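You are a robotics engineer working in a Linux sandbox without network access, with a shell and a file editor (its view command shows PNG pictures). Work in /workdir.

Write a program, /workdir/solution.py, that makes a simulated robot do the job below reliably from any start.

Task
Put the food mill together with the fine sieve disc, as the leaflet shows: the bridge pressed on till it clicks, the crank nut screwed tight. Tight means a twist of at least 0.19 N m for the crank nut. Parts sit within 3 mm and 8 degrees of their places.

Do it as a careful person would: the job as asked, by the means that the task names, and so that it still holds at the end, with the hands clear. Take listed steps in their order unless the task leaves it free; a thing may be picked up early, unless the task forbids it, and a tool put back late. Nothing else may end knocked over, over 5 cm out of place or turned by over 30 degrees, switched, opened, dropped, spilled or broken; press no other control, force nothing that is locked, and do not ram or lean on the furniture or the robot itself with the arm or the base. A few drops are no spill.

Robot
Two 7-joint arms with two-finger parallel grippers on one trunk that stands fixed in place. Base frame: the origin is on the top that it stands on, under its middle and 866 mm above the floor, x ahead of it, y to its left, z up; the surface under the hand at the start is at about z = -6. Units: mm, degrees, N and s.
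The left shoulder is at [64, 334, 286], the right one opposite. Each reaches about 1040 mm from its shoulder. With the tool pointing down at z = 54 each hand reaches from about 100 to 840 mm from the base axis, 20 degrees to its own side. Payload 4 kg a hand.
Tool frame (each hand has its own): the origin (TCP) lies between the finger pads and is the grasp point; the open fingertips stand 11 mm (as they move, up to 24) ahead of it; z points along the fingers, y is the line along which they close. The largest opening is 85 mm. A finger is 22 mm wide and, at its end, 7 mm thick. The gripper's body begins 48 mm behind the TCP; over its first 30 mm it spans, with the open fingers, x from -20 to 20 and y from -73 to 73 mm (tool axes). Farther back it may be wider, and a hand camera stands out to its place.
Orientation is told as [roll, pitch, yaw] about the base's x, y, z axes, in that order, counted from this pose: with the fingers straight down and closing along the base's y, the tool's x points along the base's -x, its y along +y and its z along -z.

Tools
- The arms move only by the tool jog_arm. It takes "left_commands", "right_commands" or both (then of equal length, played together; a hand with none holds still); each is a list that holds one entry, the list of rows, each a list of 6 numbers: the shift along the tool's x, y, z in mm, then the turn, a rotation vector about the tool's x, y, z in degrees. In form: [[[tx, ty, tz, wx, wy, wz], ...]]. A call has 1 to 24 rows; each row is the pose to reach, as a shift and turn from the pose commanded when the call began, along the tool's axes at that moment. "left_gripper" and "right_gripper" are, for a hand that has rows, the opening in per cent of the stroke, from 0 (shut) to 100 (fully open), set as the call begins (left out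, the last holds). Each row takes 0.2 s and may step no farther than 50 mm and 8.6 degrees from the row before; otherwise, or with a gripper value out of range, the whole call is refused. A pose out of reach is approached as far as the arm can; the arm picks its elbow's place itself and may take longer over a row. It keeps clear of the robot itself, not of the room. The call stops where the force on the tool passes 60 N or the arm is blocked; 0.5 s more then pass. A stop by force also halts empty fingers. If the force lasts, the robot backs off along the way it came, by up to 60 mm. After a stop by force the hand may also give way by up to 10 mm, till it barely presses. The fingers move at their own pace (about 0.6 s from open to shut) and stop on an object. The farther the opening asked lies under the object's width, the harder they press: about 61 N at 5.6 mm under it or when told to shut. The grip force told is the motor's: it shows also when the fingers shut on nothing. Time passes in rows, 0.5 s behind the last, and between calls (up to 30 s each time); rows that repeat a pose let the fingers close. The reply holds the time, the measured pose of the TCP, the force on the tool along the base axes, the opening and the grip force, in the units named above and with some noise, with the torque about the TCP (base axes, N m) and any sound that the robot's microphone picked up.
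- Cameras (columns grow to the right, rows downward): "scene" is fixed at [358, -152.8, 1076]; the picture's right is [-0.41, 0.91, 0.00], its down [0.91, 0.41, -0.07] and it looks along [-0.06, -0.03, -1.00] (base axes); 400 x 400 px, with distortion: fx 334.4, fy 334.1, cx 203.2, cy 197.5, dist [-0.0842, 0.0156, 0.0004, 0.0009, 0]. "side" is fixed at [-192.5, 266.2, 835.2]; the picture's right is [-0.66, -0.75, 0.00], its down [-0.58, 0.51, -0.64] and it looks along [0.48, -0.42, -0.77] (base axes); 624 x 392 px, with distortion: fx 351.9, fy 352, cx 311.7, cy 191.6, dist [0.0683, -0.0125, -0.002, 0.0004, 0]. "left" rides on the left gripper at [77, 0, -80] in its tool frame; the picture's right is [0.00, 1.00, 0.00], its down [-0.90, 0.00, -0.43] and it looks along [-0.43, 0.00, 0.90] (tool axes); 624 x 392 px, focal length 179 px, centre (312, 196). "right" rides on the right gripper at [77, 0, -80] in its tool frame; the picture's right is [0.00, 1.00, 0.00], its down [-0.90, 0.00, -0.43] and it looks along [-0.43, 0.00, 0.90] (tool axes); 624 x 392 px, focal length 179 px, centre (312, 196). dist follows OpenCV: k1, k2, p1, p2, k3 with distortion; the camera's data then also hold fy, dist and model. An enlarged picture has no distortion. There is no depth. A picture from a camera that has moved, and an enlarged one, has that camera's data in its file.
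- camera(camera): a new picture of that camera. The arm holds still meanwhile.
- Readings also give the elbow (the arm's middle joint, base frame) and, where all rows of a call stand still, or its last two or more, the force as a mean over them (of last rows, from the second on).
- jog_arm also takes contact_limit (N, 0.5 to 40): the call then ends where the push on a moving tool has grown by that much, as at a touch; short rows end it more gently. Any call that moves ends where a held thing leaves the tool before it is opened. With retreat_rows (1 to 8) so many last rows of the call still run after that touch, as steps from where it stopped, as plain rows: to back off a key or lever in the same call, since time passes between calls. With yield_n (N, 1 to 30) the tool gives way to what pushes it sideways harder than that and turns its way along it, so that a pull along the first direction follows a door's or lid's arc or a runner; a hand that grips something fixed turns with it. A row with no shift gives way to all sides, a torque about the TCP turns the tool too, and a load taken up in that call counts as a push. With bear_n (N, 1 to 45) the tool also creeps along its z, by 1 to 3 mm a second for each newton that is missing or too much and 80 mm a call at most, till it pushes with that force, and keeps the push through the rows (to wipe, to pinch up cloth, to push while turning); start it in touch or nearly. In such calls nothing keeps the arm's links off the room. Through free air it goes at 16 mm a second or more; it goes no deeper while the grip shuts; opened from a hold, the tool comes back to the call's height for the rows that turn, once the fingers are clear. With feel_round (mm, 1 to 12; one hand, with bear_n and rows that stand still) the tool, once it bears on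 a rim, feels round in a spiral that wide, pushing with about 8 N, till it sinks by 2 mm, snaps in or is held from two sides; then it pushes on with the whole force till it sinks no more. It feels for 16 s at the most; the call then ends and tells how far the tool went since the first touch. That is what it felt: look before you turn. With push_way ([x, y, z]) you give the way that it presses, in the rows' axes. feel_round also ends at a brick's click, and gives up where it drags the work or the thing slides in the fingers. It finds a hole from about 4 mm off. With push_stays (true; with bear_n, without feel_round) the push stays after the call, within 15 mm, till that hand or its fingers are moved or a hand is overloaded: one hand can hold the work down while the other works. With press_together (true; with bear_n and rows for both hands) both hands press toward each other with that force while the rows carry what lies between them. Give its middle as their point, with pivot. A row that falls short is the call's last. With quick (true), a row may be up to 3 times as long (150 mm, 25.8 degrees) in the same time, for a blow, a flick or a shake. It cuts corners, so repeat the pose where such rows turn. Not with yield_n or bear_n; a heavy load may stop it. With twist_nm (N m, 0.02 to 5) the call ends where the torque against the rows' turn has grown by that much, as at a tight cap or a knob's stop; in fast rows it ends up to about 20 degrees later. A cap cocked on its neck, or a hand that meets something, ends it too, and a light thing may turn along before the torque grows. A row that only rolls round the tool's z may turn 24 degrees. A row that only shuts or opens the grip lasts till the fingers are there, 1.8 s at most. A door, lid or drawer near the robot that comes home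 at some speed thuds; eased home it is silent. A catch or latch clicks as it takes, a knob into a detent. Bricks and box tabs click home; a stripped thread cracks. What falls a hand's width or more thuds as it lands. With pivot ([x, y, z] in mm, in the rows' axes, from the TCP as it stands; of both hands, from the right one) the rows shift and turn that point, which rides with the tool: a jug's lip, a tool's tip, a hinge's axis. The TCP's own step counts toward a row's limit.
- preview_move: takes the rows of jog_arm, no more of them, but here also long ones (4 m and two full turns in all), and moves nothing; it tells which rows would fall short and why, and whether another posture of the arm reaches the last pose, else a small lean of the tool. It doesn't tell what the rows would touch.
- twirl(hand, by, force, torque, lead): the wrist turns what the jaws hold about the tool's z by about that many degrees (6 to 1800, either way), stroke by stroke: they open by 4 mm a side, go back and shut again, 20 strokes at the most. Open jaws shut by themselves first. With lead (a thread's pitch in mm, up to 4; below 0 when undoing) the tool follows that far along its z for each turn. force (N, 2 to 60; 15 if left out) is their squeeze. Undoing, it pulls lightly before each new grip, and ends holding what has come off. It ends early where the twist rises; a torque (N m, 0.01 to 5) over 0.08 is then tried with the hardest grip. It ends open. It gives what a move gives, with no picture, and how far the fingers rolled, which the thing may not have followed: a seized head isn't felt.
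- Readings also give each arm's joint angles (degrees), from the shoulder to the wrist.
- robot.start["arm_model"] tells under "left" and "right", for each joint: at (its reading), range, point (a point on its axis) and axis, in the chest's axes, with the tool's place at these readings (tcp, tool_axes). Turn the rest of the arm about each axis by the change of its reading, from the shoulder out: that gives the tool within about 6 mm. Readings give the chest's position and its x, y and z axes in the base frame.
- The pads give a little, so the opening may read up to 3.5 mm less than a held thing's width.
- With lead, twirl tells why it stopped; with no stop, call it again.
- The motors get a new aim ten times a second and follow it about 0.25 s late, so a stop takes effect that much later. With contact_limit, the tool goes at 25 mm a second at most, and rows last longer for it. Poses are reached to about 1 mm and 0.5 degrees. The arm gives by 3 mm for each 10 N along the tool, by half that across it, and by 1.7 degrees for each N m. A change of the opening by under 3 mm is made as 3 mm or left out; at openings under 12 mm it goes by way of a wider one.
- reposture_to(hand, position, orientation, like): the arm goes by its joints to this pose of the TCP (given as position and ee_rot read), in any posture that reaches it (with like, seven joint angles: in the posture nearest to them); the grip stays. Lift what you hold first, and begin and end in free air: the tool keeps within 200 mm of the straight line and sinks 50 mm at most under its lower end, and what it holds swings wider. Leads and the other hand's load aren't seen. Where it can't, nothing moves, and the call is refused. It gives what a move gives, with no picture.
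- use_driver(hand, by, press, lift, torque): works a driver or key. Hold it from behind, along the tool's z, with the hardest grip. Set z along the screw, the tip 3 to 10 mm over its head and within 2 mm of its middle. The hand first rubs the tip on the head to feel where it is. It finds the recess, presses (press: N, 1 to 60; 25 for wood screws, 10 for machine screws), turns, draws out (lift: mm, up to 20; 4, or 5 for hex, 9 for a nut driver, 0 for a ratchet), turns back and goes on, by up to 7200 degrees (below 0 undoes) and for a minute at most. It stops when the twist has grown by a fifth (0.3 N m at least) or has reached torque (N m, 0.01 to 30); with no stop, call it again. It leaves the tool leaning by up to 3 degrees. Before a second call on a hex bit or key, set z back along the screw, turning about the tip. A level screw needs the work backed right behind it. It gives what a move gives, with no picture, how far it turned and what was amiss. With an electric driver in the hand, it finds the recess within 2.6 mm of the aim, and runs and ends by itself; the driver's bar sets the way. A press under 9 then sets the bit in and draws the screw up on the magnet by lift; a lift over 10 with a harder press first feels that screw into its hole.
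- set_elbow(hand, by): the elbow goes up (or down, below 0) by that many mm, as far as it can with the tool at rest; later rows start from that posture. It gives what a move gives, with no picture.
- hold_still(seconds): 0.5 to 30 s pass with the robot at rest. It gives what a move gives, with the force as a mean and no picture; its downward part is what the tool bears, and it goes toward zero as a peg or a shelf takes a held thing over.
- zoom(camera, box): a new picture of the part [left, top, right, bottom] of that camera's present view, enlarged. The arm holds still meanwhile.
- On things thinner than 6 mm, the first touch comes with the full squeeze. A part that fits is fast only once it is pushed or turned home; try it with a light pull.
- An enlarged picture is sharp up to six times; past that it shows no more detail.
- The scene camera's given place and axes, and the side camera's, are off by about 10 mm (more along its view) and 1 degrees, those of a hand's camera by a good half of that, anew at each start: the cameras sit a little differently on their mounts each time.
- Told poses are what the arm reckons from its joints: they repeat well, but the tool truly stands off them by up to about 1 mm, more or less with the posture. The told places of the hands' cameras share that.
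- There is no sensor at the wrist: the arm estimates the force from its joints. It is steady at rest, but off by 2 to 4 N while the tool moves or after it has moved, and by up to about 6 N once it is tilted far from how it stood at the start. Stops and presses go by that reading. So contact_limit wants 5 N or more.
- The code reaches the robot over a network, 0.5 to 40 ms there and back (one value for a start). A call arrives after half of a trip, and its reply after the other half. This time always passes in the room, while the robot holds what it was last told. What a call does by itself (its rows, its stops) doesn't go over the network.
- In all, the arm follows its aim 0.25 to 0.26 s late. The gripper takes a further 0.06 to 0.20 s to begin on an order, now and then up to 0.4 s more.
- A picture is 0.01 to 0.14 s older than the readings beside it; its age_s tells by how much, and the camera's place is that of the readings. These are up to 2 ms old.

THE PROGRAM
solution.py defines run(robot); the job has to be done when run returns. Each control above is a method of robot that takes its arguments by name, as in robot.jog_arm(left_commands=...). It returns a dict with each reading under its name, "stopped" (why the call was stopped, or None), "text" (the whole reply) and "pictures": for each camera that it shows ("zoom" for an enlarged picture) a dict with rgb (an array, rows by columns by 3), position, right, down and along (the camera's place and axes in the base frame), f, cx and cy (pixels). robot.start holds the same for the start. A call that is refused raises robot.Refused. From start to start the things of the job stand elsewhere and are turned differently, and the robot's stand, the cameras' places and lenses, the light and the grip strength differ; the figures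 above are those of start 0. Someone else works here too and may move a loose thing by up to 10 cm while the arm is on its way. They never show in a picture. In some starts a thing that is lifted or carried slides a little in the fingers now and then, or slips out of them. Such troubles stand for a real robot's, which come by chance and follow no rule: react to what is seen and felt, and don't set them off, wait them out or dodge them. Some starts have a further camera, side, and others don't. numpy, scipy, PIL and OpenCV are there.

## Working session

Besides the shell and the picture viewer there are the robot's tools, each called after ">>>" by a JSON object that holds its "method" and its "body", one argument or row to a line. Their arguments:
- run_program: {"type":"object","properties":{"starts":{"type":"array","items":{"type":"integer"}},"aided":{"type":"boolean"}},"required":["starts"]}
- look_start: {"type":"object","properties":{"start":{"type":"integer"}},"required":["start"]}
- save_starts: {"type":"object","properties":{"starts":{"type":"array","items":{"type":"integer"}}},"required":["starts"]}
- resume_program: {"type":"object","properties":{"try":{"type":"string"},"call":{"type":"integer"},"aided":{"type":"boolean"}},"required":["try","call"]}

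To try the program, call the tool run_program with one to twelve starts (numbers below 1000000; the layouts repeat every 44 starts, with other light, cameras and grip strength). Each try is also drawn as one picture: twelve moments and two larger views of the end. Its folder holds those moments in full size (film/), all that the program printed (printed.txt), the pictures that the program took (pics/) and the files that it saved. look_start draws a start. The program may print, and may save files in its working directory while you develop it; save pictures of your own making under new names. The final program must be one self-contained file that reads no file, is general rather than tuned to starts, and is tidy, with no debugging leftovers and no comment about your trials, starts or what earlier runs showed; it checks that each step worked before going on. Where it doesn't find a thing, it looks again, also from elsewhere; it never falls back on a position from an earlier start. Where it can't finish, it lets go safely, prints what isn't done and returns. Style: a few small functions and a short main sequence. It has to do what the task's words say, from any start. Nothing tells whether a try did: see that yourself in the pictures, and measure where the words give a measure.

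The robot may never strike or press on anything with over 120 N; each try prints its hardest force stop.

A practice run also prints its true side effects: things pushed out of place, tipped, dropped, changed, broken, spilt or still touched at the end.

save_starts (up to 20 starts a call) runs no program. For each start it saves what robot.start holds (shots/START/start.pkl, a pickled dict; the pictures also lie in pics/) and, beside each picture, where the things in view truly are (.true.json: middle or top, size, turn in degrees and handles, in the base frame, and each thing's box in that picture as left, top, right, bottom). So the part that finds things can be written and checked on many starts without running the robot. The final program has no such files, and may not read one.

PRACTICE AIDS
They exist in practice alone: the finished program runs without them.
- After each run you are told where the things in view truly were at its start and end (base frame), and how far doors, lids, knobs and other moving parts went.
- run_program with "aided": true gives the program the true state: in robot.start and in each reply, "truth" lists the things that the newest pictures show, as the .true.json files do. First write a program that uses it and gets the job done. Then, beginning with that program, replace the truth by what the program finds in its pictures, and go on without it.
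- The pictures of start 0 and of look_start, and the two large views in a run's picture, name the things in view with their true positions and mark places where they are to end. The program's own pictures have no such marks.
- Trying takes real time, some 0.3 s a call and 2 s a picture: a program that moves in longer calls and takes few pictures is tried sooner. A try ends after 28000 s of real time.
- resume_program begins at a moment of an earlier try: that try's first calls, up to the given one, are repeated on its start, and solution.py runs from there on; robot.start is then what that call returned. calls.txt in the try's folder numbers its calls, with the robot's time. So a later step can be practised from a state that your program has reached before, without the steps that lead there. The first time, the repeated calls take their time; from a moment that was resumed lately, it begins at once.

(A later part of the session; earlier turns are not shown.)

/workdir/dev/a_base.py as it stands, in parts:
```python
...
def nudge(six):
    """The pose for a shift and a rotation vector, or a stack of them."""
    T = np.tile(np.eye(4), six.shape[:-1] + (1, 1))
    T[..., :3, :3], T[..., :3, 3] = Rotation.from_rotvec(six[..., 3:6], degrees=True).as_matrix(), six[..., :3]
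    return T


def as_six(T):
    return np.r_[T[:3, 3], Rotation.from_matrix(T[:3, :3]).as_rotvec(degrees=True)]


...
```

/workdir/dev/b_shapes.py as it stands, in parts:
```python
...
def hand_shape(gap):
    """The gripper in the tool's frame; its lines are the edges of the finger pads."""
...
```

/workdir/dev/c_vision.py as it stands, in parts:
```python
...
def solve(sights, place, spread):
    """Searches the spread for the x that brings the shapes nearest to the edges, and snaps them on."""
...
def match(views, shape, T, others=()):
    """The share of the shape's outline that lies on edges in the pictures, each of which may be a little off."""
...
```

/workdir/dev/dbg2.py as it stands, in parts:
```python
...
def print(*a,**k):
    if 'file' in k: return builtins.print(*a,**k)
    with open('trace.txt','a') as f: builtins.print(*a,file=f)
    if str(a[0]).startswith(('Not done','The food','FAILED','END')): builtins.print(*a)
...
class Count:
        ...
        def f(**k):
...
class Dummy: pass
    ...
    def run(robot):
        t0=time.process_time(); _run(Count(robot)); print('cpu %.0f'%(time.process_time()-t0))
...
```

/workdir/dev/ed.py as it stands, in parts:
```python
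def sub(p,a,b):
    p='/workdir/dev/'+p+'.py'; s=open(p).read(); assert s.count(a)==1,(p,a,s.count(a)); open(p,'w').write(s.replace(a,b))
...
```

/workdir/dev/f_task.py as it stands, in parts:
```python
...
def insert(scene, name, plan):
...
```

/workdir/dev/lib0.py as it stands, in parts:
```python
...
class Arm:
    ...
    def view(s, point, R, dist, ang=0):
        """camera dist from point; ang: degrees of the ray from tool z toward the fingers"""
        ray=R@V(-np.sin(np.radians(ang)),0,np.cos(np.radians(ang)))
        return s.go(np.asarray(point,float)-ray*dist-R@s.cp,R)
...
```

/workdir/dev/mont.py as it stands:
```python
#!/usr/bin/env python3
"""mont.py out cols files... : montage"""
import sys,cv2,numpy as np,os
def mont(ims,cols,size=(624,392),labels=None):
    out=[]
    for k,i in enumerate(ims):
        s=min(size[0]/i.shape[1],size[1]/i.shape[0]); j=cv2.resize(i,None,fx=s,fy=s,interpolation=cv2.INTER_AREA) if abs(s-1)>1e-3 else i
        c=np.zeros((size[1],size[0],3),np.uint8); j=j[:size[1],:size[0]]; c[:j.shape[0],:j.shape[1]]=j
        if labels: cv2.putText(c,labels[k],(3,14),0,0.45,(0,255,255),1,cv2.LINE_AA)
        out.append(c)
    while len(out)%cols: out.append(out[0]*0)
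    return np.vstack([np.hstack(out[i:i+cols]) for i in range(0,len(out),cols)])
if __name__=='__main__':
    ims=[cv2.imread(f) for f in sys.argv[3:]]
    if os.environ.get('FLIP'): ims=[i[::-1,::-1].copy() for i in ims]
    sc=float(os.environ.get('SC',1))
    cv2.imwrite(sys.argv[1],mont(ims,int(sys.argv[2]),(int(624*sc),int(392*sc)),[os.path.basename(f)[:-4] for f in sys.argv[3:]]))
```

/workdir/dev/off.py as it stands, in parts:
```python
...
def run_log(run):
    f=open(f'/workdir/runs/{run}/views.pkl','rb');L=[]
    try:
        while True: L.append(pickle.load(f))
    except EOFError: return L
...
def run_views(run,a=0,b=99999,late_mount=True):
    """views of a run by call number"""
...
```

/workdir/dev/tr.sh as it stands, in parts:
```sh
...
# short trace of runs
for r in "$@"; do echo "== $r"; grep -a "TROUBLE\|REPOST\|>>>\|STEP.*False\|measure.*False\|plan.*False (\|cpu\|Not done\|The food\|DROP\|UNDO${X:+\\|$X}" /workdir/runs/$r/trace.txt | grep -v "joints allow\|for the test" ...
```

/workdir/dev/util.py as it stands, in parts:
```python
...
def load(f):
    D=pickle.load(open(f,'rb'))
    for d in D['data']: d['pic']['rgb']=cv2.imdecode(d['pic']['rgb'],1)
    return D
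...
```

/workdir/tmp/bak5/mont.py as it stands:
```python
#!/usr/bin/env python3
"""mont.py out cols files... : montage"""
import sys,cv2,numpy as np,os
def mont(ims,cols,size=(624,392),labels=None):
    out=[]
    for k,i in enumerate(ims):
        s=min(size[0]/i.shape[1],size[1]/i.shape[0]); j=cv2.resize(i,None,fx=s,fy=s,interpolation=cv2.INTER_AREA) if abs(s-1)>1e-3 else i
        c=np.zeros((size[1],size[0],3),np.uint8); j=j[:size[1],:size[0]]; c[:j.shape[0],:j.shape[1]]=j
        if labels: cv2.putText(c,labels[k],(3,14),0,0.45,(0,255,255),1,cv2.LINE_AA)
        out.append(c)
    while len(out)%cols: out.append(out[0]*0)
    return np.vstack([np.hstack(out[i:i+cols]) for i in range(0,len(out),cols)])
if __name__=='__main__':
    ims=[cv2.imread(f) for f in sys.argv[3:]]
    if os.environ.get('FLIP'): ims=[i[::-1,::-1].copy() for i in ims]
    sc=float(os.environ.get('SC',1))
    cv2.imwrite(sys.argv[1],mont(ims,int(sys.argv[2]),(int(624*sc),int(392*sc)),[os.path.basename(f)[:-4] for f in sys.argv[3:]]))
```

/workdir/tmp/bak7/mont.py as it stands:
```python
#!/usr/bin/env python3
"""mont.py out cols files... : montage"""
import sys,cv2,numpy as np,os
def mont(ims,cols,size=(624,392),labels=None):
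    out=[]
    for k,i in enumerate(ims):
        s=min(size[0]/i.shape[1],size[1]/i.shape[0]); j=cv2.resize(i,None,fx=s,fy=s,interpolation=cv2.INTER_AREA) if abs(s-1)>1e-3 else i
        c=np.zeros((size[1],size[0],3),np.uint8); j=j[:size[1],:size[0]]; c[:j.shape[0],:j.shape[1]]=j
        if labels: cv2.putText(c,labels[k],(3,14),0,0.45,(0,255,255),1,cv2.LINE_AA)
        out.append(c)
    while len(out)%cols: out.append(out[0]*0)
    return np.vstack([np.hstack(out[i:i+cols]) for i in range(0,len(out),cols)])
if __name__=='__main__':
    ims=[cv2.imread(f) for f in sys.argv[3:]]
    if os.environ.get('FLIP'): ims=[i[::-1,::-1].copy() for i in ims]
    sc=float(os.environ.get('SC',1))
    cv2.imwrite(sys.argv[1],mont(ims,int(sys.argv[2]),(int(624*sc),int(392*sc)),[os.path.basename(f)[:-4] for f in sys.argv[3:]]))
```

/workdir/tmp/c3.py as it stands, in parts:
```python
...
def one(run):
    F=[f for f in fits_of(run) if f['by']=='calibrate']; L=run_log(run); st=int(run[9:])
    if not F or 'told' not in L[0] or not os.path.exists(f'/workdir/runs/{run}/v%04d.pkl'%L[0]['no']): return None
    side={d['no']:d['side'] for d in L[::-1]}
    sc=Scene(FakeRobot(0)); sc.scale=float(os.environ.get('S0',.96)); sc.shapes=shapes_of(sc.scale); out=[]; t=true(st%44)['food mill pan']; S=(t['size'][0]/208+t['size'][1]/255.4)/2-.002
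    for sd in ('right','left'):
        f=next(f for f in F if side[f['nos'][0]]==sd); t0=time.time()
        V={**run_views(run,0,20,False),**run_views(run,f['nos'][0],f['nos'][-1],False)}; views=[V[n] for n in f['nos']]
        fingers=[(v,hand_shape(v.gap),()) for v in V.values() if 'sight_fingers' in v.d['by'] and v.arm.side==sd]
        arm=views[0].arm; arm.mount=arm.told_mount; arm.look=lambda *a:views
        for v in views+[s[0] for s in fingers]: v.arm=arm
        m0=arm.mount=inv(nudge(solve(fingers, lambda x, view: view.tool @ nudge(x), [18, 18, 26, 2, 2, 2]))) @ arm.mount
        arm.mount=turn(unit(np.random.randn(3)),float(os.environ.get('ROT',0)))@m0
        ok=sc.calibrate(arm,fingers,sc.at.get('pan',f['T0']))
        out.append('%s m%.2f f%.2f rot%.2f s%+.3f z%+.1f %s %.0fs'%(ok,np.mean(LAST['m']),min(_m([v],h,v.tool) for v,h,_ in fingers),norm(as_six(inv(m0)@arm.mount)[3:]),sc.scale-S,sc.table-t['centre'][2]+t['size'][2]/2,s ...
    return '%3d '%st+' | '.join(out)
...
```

```bash
cd /workdir; cat dev/off.py; cat dev/dbg2.py; cat dev/ed.py; diff tmp/bak9/e_scene.py dev/e_scene.py; diff tmp/bak9/c_vision.py dev/c_vision.py
```

```text
"""offline harness"""
import sys,json,glob,os,pickle
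sys.path.insert(0,'/workdir/dev')
from mont import mont
for _f in ('a_base','b_shapes','c_vision','d_arm','dbg'): exec(open(f'/workdir/dev/{_f}.py').read())
class FakeRobot:
    def __init__(s,st): s.start=pickle.load(open(f'/workdir/shots/{st}/start.pkl','rb'))
def pic(f):
    j=json.load(open(f[:-4]+'.json')); j['rgb']=cv2.imread(f)[...,::-1].copy(); return j
def true(st):
    d={}
    for f in glob.glob(f'/workdir/shots/{st}/pics/*.true.json'):
        j=json.load(open(f))
        for t in j.get('things',j.get('truth')): d[t['name']]=t
    return d
FULL={'pan':('food mill pan',(0,-44.7,-44.1)),'disc':('fine sieve disc',(0,0,16)),'paddle':('mill paddle',(0,12.3,37)),'bridge':('mill bridge',(0,0,4)),'crank':('mill crank',(32,0,22.4)),'nut':('crank nut',(0,0,7))}
def trueposes(st):
    t=true(st);s=t['food mill pan']['size'][0]/208
    return s,{n:pose(t[f]['centre'])@turn(Z,t[f]['yaw'])@pose(-s*np.array(c)) for n,(f,c) in FULL.items()}
for _f in ('e_scene','f_task','g_main'): exec(open(f'/workdir/dev/{_f}.py').read())
class Obj: pass
def run_log(run):
    f=open(f'/workdir/runs/{run}/views.pkl','rb');L=[]
    try:
        while True: L.append(pickle.load(f))
    except EOFError: return L
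TOLD=Arm(FakeRobot(0),'left').told_mount
def run_views(run,a=0,b=99999,late_mount=True):
    """views of a run by call number"""
    L=[d for d in run_log(run)];V={}
    L0=run_log({'030_start48':'028_start48','031_start37':'028_start37'}.get(run,run))
    last={d['side']:d['mount'] for d in L}
    for d in L:
        f=f"/workdir/runs/{run}/v{d['no']:04d}.pkl"
        if not a<=d['no']<=b or d['no'] in V: continue
        if os.path.exists(f): p=pickle.load(open(f,'rb')); p['rgb']=cv2.imdecode(p['rgb'],1)
        elif (k:=[e['no'] for e in L].index(d['no']))<len(g:=sorted(glob.glob(f"/workdir/runs/{run}/pics/*_zoom.png"))): p=pic(g[k])
        else: continue
        arm=Obj();arm.side=d['side'];arm.gap=d['gap'];arm.told_mount=d['told'] if 'told' in d else next(e['mount'] for e in L0 if e['side']==d['side']);arm.mount=last[d['side']] if late_mount else d['mount']
        sh=shapes_of(d['scale']) if d['load'] else None;arm.load=[(sh[n],T) for n,T in d['load']]
        V[d['no']]=v=View(arm,p);v.d=d;v.no=d['no']
    return V
shapes_of=lru_cache(None)(mill_shapes)
def scene_of(d):
    s=Scene(FakeRobot(0));s.scale=d['scale'];s.shapes=shapes_of(s.scale);s.at=dict(d['at']);s.fitted=list(d['fitted'])
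    if 'pan' in s.at: s.table=s.at['pan'][2,3]-100.3*s.scale
    return s
def fits_of(run):
    f=open(f'/workdir/runs/{run}/fits.pkl','rb');L=[]
    try:
        while True: L.append(pickle.load(f))
    except EOFError: return L
def crop(view,shape,T,size=312,draw=True,r=1.5):
    c=view.pixels(inv(view.camera)@T,shape.middle[None])[0];h=r*shape.radius*view.focal/norm((T-view.camera)[:3,3]);k=size/2/h
    im=cv2.warpAffine(view.rgb[...,::-1].copy(),np.array([[k,0,size/2-k*c[0]],[0,k,size/2-k*c[1]]]),(size,size),flags=cv2.INTER_CUBIC)
    im=np.uint8(255*(im/255.)**.7)
    if draw:
        for q in (view.edges-c)*k+size/2: cv2.circle(im,(int(round(q[0])),int(round(q[1]))),0,(255,255,0),-1)
        _,s,a=view.outline(shape,T); m=abs(view.misses(s,a,2.5))<1.5
        for q,o in zip((s-c)*k+size/2,m): cv2.circle(im,(int(round(q[0])),int(round(q[1]))),1,(0,255,0) if o else (255,0,255),-1)
    return im

# ---- tracing (dev only)
import traceback,builtins
def print(*a,**k):
    if 'file' in k: return builtins.print(*a,**k)
    with open('trace.txt','a') as f: builtins.print(*a,file=f)
    if str(a[0]).startswith(('Not done','The food','FAILED','END')): builtins.print(*a)
def fmt(T): return '%s up%s h%.1f'%(T[:3,3].round(1),(T[:2,2]*57.3).round(1) if T[2,2]>.9 else T[:3,2].round(2),heading(T))
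def now(): return '[%5.0f #%d]'%(LAST['reply']['time_s'],LAST.get('calls',0))
def nameof(shape): return next((k for k,v in LAST['scene'].shapes.items() if v is shape),'?')
def wrap(owner,name,after=None,before=None):
    f=owner[name] if isinstance(owner,dict) else getattr(owner,name)
    def g(*a,**k):
        if before: before(*a,**k)
        r=f(*a,**k)
        if after: after(r,*a,**k)
        return r
    if isinstance(owner,dict): owner[name]=g
    else: setattr(owner,name,g)
G_=globals()
class Count:
    def __init__(s,r): s.r=r; s.start=r.start; s.Refused=r.Refused
    def __getattr__(s,n):
        def f(**k):
            LAST['calls']=LAST.get('calls',0)+1
            try: o=getattr(s.r,n)(**k)
            except s.Refused as e: LAST['calls']-=1; print('   >>> REFUSED',now(),n,e); raise
            with open('log.txt','a') as f: print('#%d'%LAST['calls'],n,{a:((len(b[0]),np.round(b[0][-1],1).tolist()) if 'commands' in a else b) for a,b in k.items()},'|',' | '.join(l for l in o['text'].split('\n') if not l.startswith(('chest',)) and 'elbow' not in l),file=f)
            for l in o['text'].split('\n'):
                if 'heard' in l or 'reach' in l or ('stopped' in l and 'as much as was asked' not in l) or 'feel_round' in k and not l.startswith(('left_','right_','chest','time_s')): print('   >>>',now(),n,k.get('bear_n',''),l[:170])
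            if o.get('truth'): LAST['truth']={**LAST.get('truth',{}),**truth(o)}
            return o
        return f
def _scene(r,self,robot): LAST['scene']=self
wrap(Scene,'__init__',_scene)
def _view(r,v,arm,picture):
    v.no=LAST.get('calls',0); sc=LAST.get('scene')
    if picture: pickle.dump({**picture,'rgb':cv2.imencode('.webp',picture['rgb'],[cv2.IMWRITE_WEBP_QUALITY,101])[1]},open('v%04d.pkl'%v.no,'wb'))
    if sc:
        with open('views.pkl','ab') as f: pickle.dump(dict(no=v.no,side=arm.side,gap=arm.gap,mount=arm.mount,told=arm.told_mount,load=[(nameof(s),T) for s,T in arm.load],scale=sc.scale,at=dict(sc.at),fitted=list(sc.fitted),by=[x.name for x in traceback.extract_stack()[-9:] if x.name!='g']),f)
wrap(View,'__init__',_view)
def _fit(r,views,shape,T,spread,others=()):
    by=[x.name for x in traceback.extract_stack()[:-1] if x.name not in('g','<listcomp>')][-1].replace('survey_mill','review')
    LAST['fit']=(views,shape,r,others)
    if by in('sightings','<genexpr>'): return
    LAST['sc']=r[1]
    with open('fits.pkl','ab') as f: pickle.dump(dict(nos=[v.no for v in views],by=by,name=nameof(shape),T0=T,T=r[0],score=r[1],spread=spread),f)
    print('   fit',now(),by,nameof(shape),'%.2f'%r[1],fmt(r[0]),'d',as_six(inv(T)@r[0]).round(1))
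    if by!='review' or nameof(shape) not in LAST['scene'].fitted[:-1]:
        cv2.imwrite('ov%03d_%s_%s.jpg'%(views[-1].no,by,nameof(shape)),np.hstack([overlay(v,[(shape,r[0],others)],None) for v in views]))
wrap(G_,'fit',_fit); wrap(G_,'track',_fit)
wrap(Scene,'likeliest',lambda r,s,f,*c:print(now(),'sightings',[(np.int32(T[:3,3]).tolist(),round(float(next(a for a,b in f if b is T)),2)) for T in r]))
wrap(Scene,'measure',lambda r,s,n,g:print(now(),'measure',n,r,*([[round(float(blackness(v,LAST['fit'][2][0][:3]@(0,0,7,1))),2) for v in LAST['fit'][0]]] if n=='nut' else [[count_holes(v,LAST['fit'][2][0],s.shapes[n].radius) for v in LAST['fit'][0]]] if n=='disc' else [])))
wrap(Scene,'calibrate',lambda r,s,a,f,g:print(now(),'calibrate',a.side,r,'scale %.3f'%s.scale,'table %.1f'%s.table,'mount',as_six(inv(a.told_mount)@a.mount),fmt(s.at['pan']) if r else '',np.array([match([v],hand_shape(v.gap),v.tool) for v,*_ in f])))
wrap(G_,'choose',lambda R,s,n:[print(now(),'plan',n,r.where==SEAT,(r.arm.side,r.grip[:3,3].round(1),'lean %.0f/%.0f cost %.1f'%(lean_of(s.at[n]@r.grip),lean_of(r.goal@r.grip),r.cost),fmt(s.at[n]),'->',fmt(r.goal))) for r in R])
wrap(G_,'pick',lambda r,s,n,p:print(now(),'picked',n,p.arm.gap,'of %.1f'%p.width,'slid',as_six(p.grip@p.arm.load[0][1]).round(1)))
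wrap(G_,'lower',lambda r,a,goal,e:print(now(),'lowered %.1f'%r,'off',as_six(inv(goal)@a.tool@a.load[0][1]).round(1),'F',a.force))
class Dummy: pass
wrap(G_,'attempt',lambda r,s,t,*a:(print(now(),'STEP',t,r),_view(0,Dummy(),s.right,0)))
wrap(G_,'roll',lambda r,a,d:LAST.__setitem__('rolls',LAST.get('rolls',[])+['%.0f%s'%(a.polar(a.tool)[6],'!' if a.reply['stopped'] else '')]))
wrap(G_,'twist_on_knob',lambda r,s,i:LAST['rolls'].append(':%.3f '%r))
wrap(G_,'stroke',lambda r,s,*i:print(now(),'stroke',r,s.past_snug,''.join(LAST.pop('rolls')),s.right.tool[:3,3],s.right.force))
wrap(G_,'grip_nut',lambda r,s,x:print(now(),'grip_nut',s.right.gap,s.right.tool[:3,3],s.right.force,s.right.joints[6]))
wrap(G_,'cage_knob',lambda r,s:print(now(),'caged',s.left.gap,'lean %.0f'%lean_of(s.left.tool),s.left.joints,r))
def _tr(self,*a): print(now(),'TROUBLE',*a,[x.name for x in traceback.extract_stack()[-9:-1] if x.name!='g']); Exception.__init__(self,*a)
Trouble.__init__=_tr
if 'run' in G_:
    _run=run
    def run(robot):
        t0=time.process_time(); _run(Count(robot)); print('cpu %.0f'%(time.process_time()-t0))
def undo_test(scene):
    """dev only: measures the twist that it takes to move the nut on and back"""
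    review(scene,'nut'); point_crank(scene,crank_heading(scene),12); idle=cage_knob(scene); grip_nut(scene,-100); o=[]
    for k in range(14):
        roll(scene.right,-5); o.append(round(float(twist_on_knob(scene,idle)),3))
    print('UNDO: ',o); LAST.pop('rolls')
    let_go(scene.right); let_go(scene.left)
def sub(p,a,b):
    p='/workdir/dev/'+p+'.py'; s=open(p).read(); assert s.count(a)==1,(p,a,s.count(a)); open(p,'w').write(s.replace(a,b))
def swap(p,a,b,new):
    """replace from the text a up to (not including) the text b"""
    p='/workdir/dev/'+p+'.py'; s=open(p).read(); i=s.index(a); j=s.index(b,i+1) if b else len(s); open(p,'w').write(s[:i]+new+s[j:])
136,137c136,137
<         """Fits the camera's mount, the pan's pose and the mill's size at once; tells whether it is the pan."""
<         pan = self.shapes['pan']
---
>         """Fits the camera's mount, the pan's pose and, the first time, the mill's size; tells whether it is the pan."""
>         pan, growth = self.shapes['pan'], 0.01 if self.fitted else 6
139d138
<         T, _ = fit(views, pan, guess, leeway('pan', 12, 20, 6))
142,146c141,144
<             thing = pose() if view in fingers else inv(view.tool) @ T @ nudge(x[6:12]) @ enlarged(1 + x[12] / 100)
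<             return view.tool @ nudge(x[:6]) @ thing
<         x = snap([(view, hand_shape(view.gap), ()) for view in fingers] + [(view, pan, ()) for view in views], place,
<                  [5, 5, 5, 1, 1, 1, 5, 5, 5, 0.03, 0.03, 2, 3], (12, 12, 8, 8, 6, 6, 4, 4, 3, 3, 2, 2))
<         if np.mean([match([view], pan, place(x, view)) for view in views]) < 0.6:
---
>             thing = inv(view.tool) @ guess @ nudge(x[..., 6:]) @ enlarged(x[..., 12]) if view in views else pose()
>             return view.tool @ nudge(x) @ thing
>         x = solve(fingers + [(view, pan, ()) for view in views], place, [1.5] * 6 + leeway('pan', 12, 25, 6) + [growth])
>         if np.mean([match([view], pan, place(x, view)) for view in views]) < 0.65:
148,149c146,147
<         arm.mount, self.scale = inv(nudge(x[:6])) @ arm.mount, self.scale * (1 + x[12] / 100)
<         self.shapes, self.at['pan'], self.fitted = mill_shapes(self.scale), T @ nudge(x[6:12]), ['pan']
---
>         arm.mount, self.scale = inv(nudge(x)) @ arm.mount, self.scale * (1 + x[12] / 100)
>         self.shapes, self.at['pan'], self.fitted = mill_shapes(self.scale), guess @ nudge(x[6:]), ['pan']
164c162
<     views = []
---
>     sights = []
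167,171c165,167
<         views.append(arm.photo(apply(arm.tool, hand_shape(arm.gap).points), 14))
<     samples = [(view, *thin(view.outline(hand_shape(view.gap), view.tool), 150)) for view in views]
<     arm.mount = inv(best_nudge(lambda N: sum(view.nearness(view.tool @ N, *sample) for view, *sample in samples),
<                                [18, 18, 26, 2, 2, 2])) @ arm.mount
<     return views
---
>         sights.append((arm.photo(apply(arm.tool, hand_shape(arm.gap).points), 14), hand_shape(arm.gap), ()))
>     arm.mount = inv(nudge(solve(sights, lambda x, view: view.tool @ nudge(x), [18, 18, 26, 2, 2, 2]))) @ arm.mount
>     return sights
102,109d101
< def best_nudge(rate, spread):
<     """The nudge within the spread that rates highest."""
<     found = differential_evolution(lambda six: -rate(nudge(six.T)), [(-s, s) for s in spread], maxiter=90, popsize=30,
<                                    strategy='randtobest1bin', tol=0.003, recombination=0.95, seed=0, polish=False,
<                                    vectorized=True, updating='deferred')
<     return nudge(found.x)
< 
< 
125a118,127
> def solve(sights, place, spread):
>     """Searches the spread for the x that brings the shapes nearest to the edges, and snaps them on."""
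>     spread = np.array(spread)
>     samples = [(view, *thin(view.outline(shape, place(0 * spread, view), others), 110)) for view, shape, others in sights]
>     rough = differential_evolution(lambda x: -sum(view.nearness(place(x.T, view), *sample) for view, *sample in samples),
>                                    np.c_[-spread, spread], maxiter=15 * len(spread), popsize=30, strategy='randtobest1bin', seed=0,
>                                    tol=0.003, recombination=0.95, polish=False, vectorized=True, updating='deferred').x
>     return rough + snap(sights, lambda x, view: place(rough + x, view), spread / 3)
> 
> 
161,166c163,166
<     middle = pose(shape.middle)
<     samples = [(view, *thin(view.outline(shape, T, others), 110)) for view in views]
<     T = T @ middle @ best_nudge(lambda N: sum(view.nearness(T @ middle @ N @ inv(middle), *sample)
<                                               for view, *sample in samples), spread) @ inv(middle)
<     T = T @ nudge(snap([(view, shape, others) for view in views], lambda x, _: T @ nudge(x), np.array(spread) / 3))
<     return T, match(views, shape, T, others)
---
>     def place(x, view=None):
>         return T @ pose(shape.middle) @ nudge(x) @ pose(-shape.middle)
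>     found = place(solve([(view, shape, others) for view in views], place, spread))
>     return found, match(views, shape, found, others)
```

```bash
cd /workdir; cat > tmp/c4.py <<'E'
# finger search benchmark
import os; os.environ['OMP_NUM_THREADS']=os.environ['OPENBLAS_NUM_THREADS']='1'
exec(open('/workdir/dev/off.py').read())
cv2.setNumThreads(1)
place=lambda x, view: view.tool @ nudge(x)
def score(F,x): return np.mean([match([v],h,place(x,v)) for v,h,_ in F])
def A(F): return solve(F,place,[18,18,26,2,2,2])
def B(F): return solve(F,place,[18,18,26,.3,.3,.3])
def C(F): 
    return max((z+solve(F,lambda x,v:place(x+z,v),[18,18,12,2,2,2]) for z in np.outer((-18,0,18),[0,0,1,0,0,0])),key=lambda x:score(F,x))
def D(F): 
    return max((z+solve(F,lambda x,v:place(x+z,v),[18,18,8,2,2,2]) for z in np.outer((-24,-12,0,12,24),[-.43,0,1,0,0,0])),key=lambda x:score(F,x))
def one(run):
    L=run_log(run)
    if 'told' not in L[0] or not os.path.exists(f'/workdir/runs/{run}/v%04d.pkl'%L[0]['no']): return None
    V=run_views(run,0,20,False); out=[]; rng=np.random.default_rng(1); R=[]
    for sd in ('right','left'):
        F=[(v,hand_shape(v.gap),()) for v in V.values() if 'sight_fingers' in v.d['by'] and v.arm.side==sd]
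        if not F: return None
        arm=F[0][0].arm
        for v,*_ in F: v.arm=arm
        true_m={d['side']:d['mount'] for d in L}[sd]; off=as_six(arm.told_mount@inv(true_m)); arm.mount=true_m; base=score(F,np.zeros(6)); res=[]
        for k in range(4):
            arm.mount=arm.told_mount if k==0 else true_m@nudge(np.clip(rng.normal(size=6),-2.5,2.5)*[5,5,10,.5,.5,.5])
            res.append([norm((inv(nudge(f(F)))@arm.mount@inv(true_m))[:3,3]) for f in (A,B,C,D)])
        R+=res; out.append('%s base %.2f worst %s'%(off.round(1),base,np.max(res,0).round(1)))
    return run[9:]+' '+' | '.join(out),R
from multiprocessing import Pool
runs=[os.path.basename(os.path.dirname(f)) for f in sorted(glob.glob('/workdir/runs/0[34]*/trace.txt')) if 'STEP find the pan True' in open(f).read() and os.path.exists(f[:-9]+'fits.pkl')]
R=[]
with Pool(2) as P:
    for r in P.imap(one,runs):
        if r: print(r[0],flush=True); R+=r[1]
R=np.array(R); print(len(R),(R>1.5).sum(0),np.median(R,0))
E
time python3 tmp/c4.py 2>&1 | sed 's/  */ /g'
```

```text
13 [ 2.2 1.1 0.9 0.3 0.3 -0.2] base 0.99 worst [0. 0.2 0. 0. ] | [-4.7 6.4 4.1 0.3 -0.7 0.1] base 0.99 worst [0.3 0.2 0.3 0.3]
20 [-6.8 -1.8 5.2 -0. -0.1 0.2] base 0.99 worst [0.1 0.2 0.1 0.1] | [ 3.3 2.1 -8.6 -0.1 -0.3 -0.6] base 0.99 worst [0. 0.2 0. 0. ]
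35 [-1.9 3.9 2.8 -0.1 0.2 0.5] base 0.98 worst [0.4 0.4 0.4 0.4] | [ 6. 5.4 4.2 0.5 -0.1 -0.2] base 0.99 worst [0.1 0.1 0.2 0.1]
61 [-3.1 -6.7 5.8 0.1 0. -0.2] base 1.00 worst [0.1 0.1 0.1 0.1] | [-0.3 -7.8 6.2 0. -0. -0.3] base 0.99 worst [0.1 0.3 0.1 0.1]
62 [ 2. 0.4 -1.4 -0.3 0.6 0.1] base 0.98 worst [0. 0.1 0. 0. ] | [-2.3 3.5 -6.4 0.3 0.5 0.4] base 0.99 worst [0.1 0.2 0.1 0.1]
65 [-5.7 -2.1 10.6 -0.2 0.3 -0.4] base 1.00 worst [0.2 0.2 0.2 0.2] | [ 1.1 5.6 1.4 0.4 -0.4 -0.2] base 0.98 worst [0.2 0.3 0.2 0.2]
83 [-3.7 3.2 -2.4 -0. 0.5 0.3] base 0.99 worst [0.1 0.1 0.1 0.1] | [ 4.7 3.4 -4.4 -0.5 0.1 0. ] base 0.99 worst [0. 0.2 0. 0. ]
105 [-8.4 -1. 1.9 -0.2 -0.3 0.3] base 0.98 worst [0.8 0.6 0.8 0.8] | [-1.1 1.8 2.3 0.3 -0.1 0.5] base 0.99 worst [0.2 0.2 0.2 0.2]
109 [ 6.1 -3.2 -2. 0.3 0.1 -0.6] base 1.00 worst [0.2 0.4 0.2 0.3] | [-0.1 7.4 -2.8 0.1 0.3 0.2] base 1.00 worst [33.5 0.2 0. 0. ]
79 [-2.4 -2.6 1.2 -0.1 -0. 0. ] base 0.99 worst [0. 0.1 0. 0. ] | [-2.2 0.7 4.7 0.1 -0.2 0.2] base 0.98 worst [0.1 0.2 0.1 0.1]
84 [-0.7 -0.7 5.1 0.2 0.3 0.6] base 0.99 worst [0.1 0.1 0.1 0.1] | [ 2.9 6.6 -4.7 0.2 0.5 -0.3] base 1.00 worst [0.1 0.2 0.1 0.1]
95 [-3.1 -6.9 7. -0.1 -0.3 0.3] base 1.00 worst [0.2 0.2 0.2 0.2] | [-1.9 3.5 3.5 0.3 0.3 0. ] base 0.99 worst [0. 0.2 0. 0.1]
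96 [ 9.3 5.3 -4.9 -0.1 -0.3 0.6] base 0.99 worst [0. 0.2 0. 0. ] | [-7.4 3.8 14.3 -0. -0.8 0.2] base 0.98 worst [0.3 0.2 0.3 0.3]
104 [-3.4 -0.4 2.8 -0.5 -0.7 -0.5] base 0.99 worst [0. 0.1 0. 0. ] | [ 0.2 3.8 5.9 -0.1 0.1 -0.2] base 0.98 worst [0.2 0.3 6. 0.2]
114 [ 4.9 5.2 -0.3 0.3 0.3 -0. ] base 0.99 worst [0. 0.2 0. 0. ] | [3.3 4.8 6.6 0.1 0.8 0.2] base 0.98 worst [0.1 0.3 0.1 0.1]
157 [ 1.3 -0.5 5.6 -0.5 -0.3 0.2] base 0.99 worst [0.2 0.4 0.2 0.2] | [ 9.3 5.3 -16.5 -0.4 -0.4 0.3] base 0.99 worst [31.7 0.2 20.1 0.1]
170 [ 5.2 -2. 0.8 0.1 -0.4 -0.4] base 0.99 worst [0.1 0.1 0.1 0.1] | [ 1.5 3.3 -1.8 0.2 -0.7 -0.1] base 0.98 worst [0.2 0.2 0.1 0.1]
90 [ 1.9 0.7 -18.9 -0.3 -0.7 0.1] base 1.00 worst [0. 0.1 0. 0. ] | [-1.6 2.4 8.3 0.3 0.1 -0.1] base 0.99 worst [0.1 0.2 0.1 0.1]
144 [3 0 2 0] [0.1 0.1 0.1 0.1]
real	4m19.806s
user	8m28.944s
sys	0m0.406s
```

```bash
cd /workdir; python3 - <<'E'
import sys; sys.path.insert(0,'dev')
from ed import *
sub('e_scene',"""    arm.mount = inv(nudge(solve(sights, lambda x, view: view.tool @ nudge(x), [18, 18, 26, 2, 2, 2]))) @ arm.mount
""","""    shifts = [nudge(solve(sights, lambda x, view: view.tool @ nudge(x), [far, far, 1.5 * far, 0.3, 0.3, 0.3])) for far in (12, 18, 24)]
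    arm.mount = inv(max(shifts, key=lambda T: sum(match([view], hand, view.tool @ T) for view, hand, _ in sights))) @ arm.mount
""")
s=open('tmp/c3.py').read()
s=s.replace("""        m0=arm.mount=inv(nudge(solve(fingers, lambda x, view: view.tool @ nudge(x), [18, 18, 26, 2, 2, 2]))) @ arm.mount
""","""        sights=fingers
        shifts = [nudge(solve(sights, lambda x, view: view.tool @ nudge(x), [far, far, 1.5 * far, 0.3, 0.3, 0.3])) for far in (12, 18, 24)]
        m0=arm.mount = inv(max(shifts, key=lambda T: sum(match([view], hand, view.tool @ T) for view, hand, _ in sights))) @ arm.mount
""")
open('tmp/c3.py','w').write(s)
E
time python3 tmp/c3.py; S0=0.92 ROT=0.6 python3 tmp/c3.py | cut -c1-160
```

```text
 13 True m0.84 f0.97 rot0.14 s-0.000 z+0.3 [380. 157.] 3s | True m0.85 f0.97 rot0.66 s-0.001 z-0.3 [380.2 157.1] 3s
 20 True m0.85 f0.99 rot0.04 s+0.001 z-0.7 [328.4 -16.4] 3s | True m0.82 f0.98 rot0.23 s+0.001 z-0.3 [328.7 -16.9] 4s
 35 True m0.88 f0.96 rot0.27 s+0.001 z-1.1 [355.9 -28.6] 4s | True m0.87 f0.97 rot0.18 s+0.001 z-0.6 [355.8 -29.5] 3s
 61 True m0.88 f0.99 rot0.22 s-0.001 z-1.1 [378.4  15. ] 3s | True m0.87 f0.97 rot0.07 s-0.001 z-1.1 [378.6  16. ] 3s
 62 True m0.88 f0.98 rot0.27 s+0.001 z-0.8 [381.4  54.9] 3s | True m0.85 f0.98 rot0.23 s+0.001 z-0.6 [381.1  55.1] 4s
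 65 True m0.87 f0.99 rot0.34 s-0.001 z+0.4 [335.5 104.5] 3s | True m0.88 f0.98 rot0.53 s-0.001 z-0.7 [335.9 103.5] 3s
 83 True m0.87 f0.97 rot0.63 s+0.000 z+0.3 [256.4  90.4] 3s | True m0.90 f0.98 rot0.16 s+0.000 z-1.0 [255.9  89.2] 3s
105 True m0.84 f0.97 rot0.57 s-0.006 z+1.1 [377.2  15.4] 4s | True m0.84 f0.98 rot0.33 s-0.006 z+1.2 [377.   16.3] 4s
109 True m0.86 f1.00 rot0.20 s-0.001 z+0.1 [335.3 103.8] 3s | True m0.88 f0.99 rot0.11 s-0.001 z-0.2 [335.  103.9] 4s
 79 True m0.88 f0.97 rot0.20 s-0.000 z+0.1 [356.1 -30.3] 3s | True m0.90 f0.97 rot0.24 s-0.000 z-0.1 [355.7 -29.4] 3s
 84 True m0.86 f0.99 rot0.37 s+0.003 z-1.6 [319.4 202. ] 4s | True m0.87 f0.99 rot0.08 s+0.002 z-1.2 [319.2 201.5] 4s
 95 True m0.89 f0.99 rot0.31 s-0.000 z+0.7 [418.7 116.9] 4s | True m0.89 f0.98 rot0.21 s-0.000 z-0.8 [417.1 117. ] 4s
 96 True m0.87 f0.98 rot0.35 s+0.002 z-1.2 [406.1 179. ] 4s | True m0.89 f0.95 rot0.59 s+0.002 z-2.2 [406.5 177.7] 4s
104 True m0.86 f0.97 rot0.39 s+0.004 z-0.9 [390.  72.] 4s | True m0.87 f0.94 rot0.48 s+0.004 z-1.0 [389.5  71.9] 4s
114 True m0.86 f0.98 rot0.13 s+0.001 z-0.6 [322.1 139.4] 3s | True m0.88 f0.97 rot0.21 s+0.001 z-0.3 [321.5 138.9] 3s
157 True m0.87 f0.98 rot0.37 s-0.002 z+1.1 [398.1  90.2] 4s | True m0.85 f0.97 rot0.12 s-0.002 z+1.2 [397.9  90.8] 4s
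170 True m0.85 f0.99 rot0.09 s+0.000 z+0.5 [374.2 158.2] 3s | True m0.87 f0.97 rot0.39 s-0.000 z+0.3 [375.  156.9] 4s
 90 True m0.88 f0.99 rot0.35 s-0.001 z-0.6 [363.7   6.7] 4s | True m0.88 f0.96 rot0.21 s-0.001 z-0.7 [363.6   7.3] 4s
 13 True m0.84 f0.97 rot0.15 s-0.002 z+0.8 [379.9 156.9] 4s | True m0.85 f0.97 rot0.62 s-0.002 z+0.2 [380.2 157.1] 4s
 20 True m0.86 f0.99 rot0.04 s+0.000 z-0.4 [328.3 -16.4] 4s | True m0.81 f0.98 rot0.23 s+0.000 z-0.1 [328.6 -16.9] 4s
 35 True m0.88 f0.96 rot0.26 s+0.000 z-1.0 [355.9 -28.6] 4s | True m0.87 f0.97 rot0.18 s+0.000 z-0.5 [355.7 -29.5] 4s
 61 True m0.88 f0.99 rot0.23 s-0.001 z-1.0 [378.4  15. ] 4s | True m0.87 f0.97 rot0.08 s-0.001 z-1.0 [378.5  16. ] 3s
 62 True m0.88 f0.98 rot0.29 s+0.000 z-0.5 [381.4  54.8] 4s | True m0.84 f0.98 rot0.25 s+0.000 z-0.4 [381.   55.2] 4s
 65 True m0.87 f0.99 rot0.33 s-0.000 z+0.3 [335.5 104.5] 3s | True m0.88 f0.98 rot0.54 s-0.000 z-0.8 [335.9 103.4] 3s
 83 True m0.87 f0.97 rot0.63 s-0.000 z+0.4 [256.4  90.3] 3s | True m0.90 f0.98 rot0.16 s-0.001 z-0.8 [256.   89.2] 4s
105 True m0.85 f0.97 rot0.53 s-0.006 z+1.0 [377.2  15.4] 4s | True m0.84 f0.98 rot0.33 s-0.006 z+1.2 [377.   16.3] 4s
109 True m0.86 f1.00 rot0.20 s-0.001 z+0.1 [335.3 103.8] 3s | True m0.88 f0.99 rot0.11 s-0.001 z-0.1 [335.  103.9] 4s
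 79 True m0.87 f0.97 rot0.20 s-0.000 z+0.2 [356.1 -30.3] 4s | True m0.90 f0.97 rot0.24 s-0.000 z-0.0 [355.7 -29.4] 3s
 84 True m0.86 f0.99 rot0.38 s+0.001 z-1.0 [319.3 201.9] 4s | True m0.87 f0.99 rot0.10 s+0.001 z-0.7 [319.1 201.6] 3s
 95 True m0.89 f0.99 rot0.32 s-0.000 z+0.8 [418.7 116.9] 4s | True m0.89 f0.98 rot0.22 s-0.000 z-0.7 [417.1 117. ] 3s
 96 True m0.87 f0.98 rot0.35 s+0.002 z-1.2 [406.1 179. ] 3s | True m0.89 f0.95 rot0.59 s+0.001 z-2.1 [406.5 177.7] 3s
104 True m0.86 f0.97 rot0.39 s+0.003 z-0.9 [390.  72.] 4s | True m0.87 f0.94 rot0.48 s+0.003 z-0.9 [389.5  71.9] 4s
114 True m0.86 f0.98 rot0.13 s+0.001 z-0.6 [322.1 139.4] 3s | True m0.88 f0.97 rot0.22 s+0.001 z-0.2 [321.5 138.9] 3s
157 True m0.87 f0.98 rot0.38 s-0.003 z+1.3 [398.1  90.2] 4s | True m0.85 f0.97 rot0.14 s-0.003 z+1.6 [397.8  90.9] 4s
170 True m0.85 f0.99 rot0.09 s-0.000 z+0.6 [374.2 158.2] 3s | True m0.87 f0.97 rot0.39 s-0.000 z+0.3 [375.  156.9] 4s
 90 True m0.88 f0.99 rot0.35 s-0.001 z-0.6 [363.7   6.7] 4s | True m0.88 f0.96 rot0.21 s-0.001 z-0.7 [363.6   7.3] 4s
real	1m5.781s
user	2m8.625s
sys	0m0.532s
```

```bash
cd /workdir; grep -a -n "" runs/047_start104/trace.txt | sed "s/\['.*'\]//; s/np.int64//g; s/array//; s/  */ /g" | awk -F'#' '{split($2,a,"]"); if (a[1]+0>=125 && a[1]+0<=330) print}' | grep -v " fit " | cut -c1-230 | head -50; ls runs/047_start104 | grep -v "^v\|^ov"
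```

```text
26:[ 327 #138] picked paddle 14.0 of 14.1 slid [ 0.3 0.6 -1.9 0.3 0. -0.6]
27: >>> [ 327 #139] jog_arm stopped in row 6 (right hand): the held thing left the tool; the commanded pose is now the measured one
28:[ 329 #139] TROUBLE it slipped out of the fingers 
30:[ 343 #148] measure paddle False
31:[ 361 #158] sightings [([414, -18, 28], 0.75), ([385, 44, 5], 0.63)]
32:[ 400 #164] measure paddle True
35:[ 416 #173] plan paddle False ('right', ([-43.4, -2.4, 11. ]), 'lean 46/26 cost 9.3', '[414.4 -19.7 31. ] up[-0.65 0.6 -0.47] h46.6', '->', '[370. 0. 280.] up[0. 1. 0.] h0.0')
36:[ 416 #173] plan paddle True ('left', ([ 0. , 0. , 53.5]), 'lean 118/0 cost 0.2', '[414.4 -19.7 31. ] up[-0.65 0.6 -0.47] h46.6', '->', '[390.4 72.6 35.8] up[0. 0.] h0.0')
38:[ 437 #177] TROUBLE it has been moved 
40:[ 455 #187] measure paddle True
43:[ 470 #196] plan paddle False ('left', ([-47.9, 0.6, 10.6]), 'lean 58/45 cost 12.6', '[414.1 -20. 30.2] up[-0.65 0.6 -0.46] h46.4', '->', '[370. 0. 280.] up[ 0. -1. 0.] h-135.0')
44:[ 470 #196] plan paddle True ('right', ([ 0. , 0. , 53.5]), 'lean 118/0 cost 0.3', '[414.1 -20. 30.2] up[-0.65 0.6 -0.46] h46.4', '->', '[390. 69.7 35.2] up[0. 0.] h0.0')
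45: >>> [ 498 #201] jog_arm left hand out of reach, approached as far as the arm can: row 1 (row 1: the arm would meet the robot's body; short by 17.0 mm and 2.0 degrees)
46: >>> [ 520 #205] jog_arm left hand out of reach, approached as far as the arm can: row 1 (row 1: the arm would meet the robot's body; short by 10.0 mm and 1.0 degrees)
47: >>> [ 521 #206] jog_arm left hand out of reach, approached as far as the arm can: row 1 (row 1: the arm would meet the robot's body; short by 30.0 mm and 0.0 degrees)
48:[ 523 #206] TROUBLE the left hand did not get to its place 
50:[ 539 #216] measure paddle True
53:[ 555 #225] TROUBLE no hand can take it as it lies 
55:[ 592 #231] measure paddle True
58:[ 606 #240] plan paddle False ('right', ([-43.4, -2.4, 11. ]), 'lean 43/26 cost 9.1', '[413.8 -19.9 33.9] up[-0.67 0.59 -0.45] h46.9', '->', '[370. 0. 280.] up[0. 1. 0.] h0.0')
59:[ 606 #240] plan paddle True ('left', ([ 0. , 0. , 53.5]), 'lean 117/0 cost 0.2', '[413.8 -19.9 33.9] up[-0.67 0.59 -0.45] h46.9', '->', '[389.5 71.9 36.2] up[0. 0.] h0.0')
61:[ 647 #249] TROUBLE it has been moved 
63:[ 665 #259] measure paddle True
66:[ 682 #268] plan paddle False ('left', ([-47.9, 0.6, 10.6]), 'lean 57/45 cost 12.5', '[414.2 -19.6 30.6] up[-0.66 0.6 -0.46] h46.7', '->', '[370. 0. 280.] up[ 0. -1. 0.] h-135.0')
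67:[ 682 #268] plan paddle True ('right', ([ 0. , 0. , 53.5]), 'lean 118/0 cost 0.3', '[414.2 -19.6 30.6] up[-0.66 0.6 -0.46] h46.7', '->', '[389.6 71.9 33.8] up[0. 0.] h0.0')
68: >>> [ 711 #274] jog_arm left hand out of reach, approached as far as the arm can: row 1 (row 1: the arm would meet the robot's body; short by 28.0 mm and 0.0 degrees)
69:[ 711 #274] TROUBLE the left hand did not get to its place 
71: >>> [ 713 #276] jog_arm left hand out of reach, approached as far as the arm can: row 6 (row 6: the arm would meet the robot's body; short by 7.0 mm and 0.0 degrees)
72:[ 727 #284] measure paddle True
75:[ 743 #293] TROUBLE no hand can take it as it lies 
77:[ 781 #299] measure paddle True
80:[ 797 #308] plan paddle False ('right', ([-43.4, -2.4, 11. ]), 'lean 44/26 cost 9.2', '[413.6 -19.9 33.6] up[-0.67 0.59 -0.45] h46.9', '->', '[370. 0. 280.] up[0. 1. 0.] h0.0')
81:[ 797 #308] plan paddle True ('left', ([ 0. , 0. , 53.5]), 'lean 117/0 cost 0.2', '[413.6 -19.9 33.6] up[-0.67 0.59 -0.45] h46.9', '->', '[389.6 71.9 36.4] up[0. 0.] h0.0')
83:[ 835 #317] TROUBLE it has been moved 
85:[ 854 #327] measure paddle True
calls.txt
film
film.png
fits.pkl
log.txt
pics
printed.txt
solution.py
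trace.txt
```

```bash
cd /workdir; ls runs/047_start104 | grep "ov1[5-8]"; grep -a "#177\]" runs/047_start104/trace.txt | cut -c1-200; python3 - <<'E'
import cv2,glob,numpy as np
a=cv2.imread(glob.glob('runs/047_start104/ov177*')[0]); b=cv2.imread(glob.glob('runs/047_start104/ov164*')[0]) if glob.glob('runs/047_start104/ov164*') else None
import pickle
v=[cv2.imdecode(pickle.load(open(f,'rb'))['rgb'],1)[...,::-1] for f in sorted(glob.glob('runs/047_start104/v01[56]*.pkl'))[2:5]]
cv2.imwrite('tmp/a.png',np.vstack([np.hstack([a,v[0]]),np.hstack(v[1:3])]))
E
```

```text
ov170_review_disc.jpg
ov177_still_there_paddle.jpg
   fit [  437 #177] still_there paddle 0.14 [418.6 -19.2  25.9] up[-0.65  0.6  -0.47] h45.8 d [ 3.4  5.7  0.  -0.   0.   1.5]
[  437 #177] TROUBLE it has been moved ['attempt', 'put_on', '<genexpr>', 'bring', 'pick', 'grasp']
```

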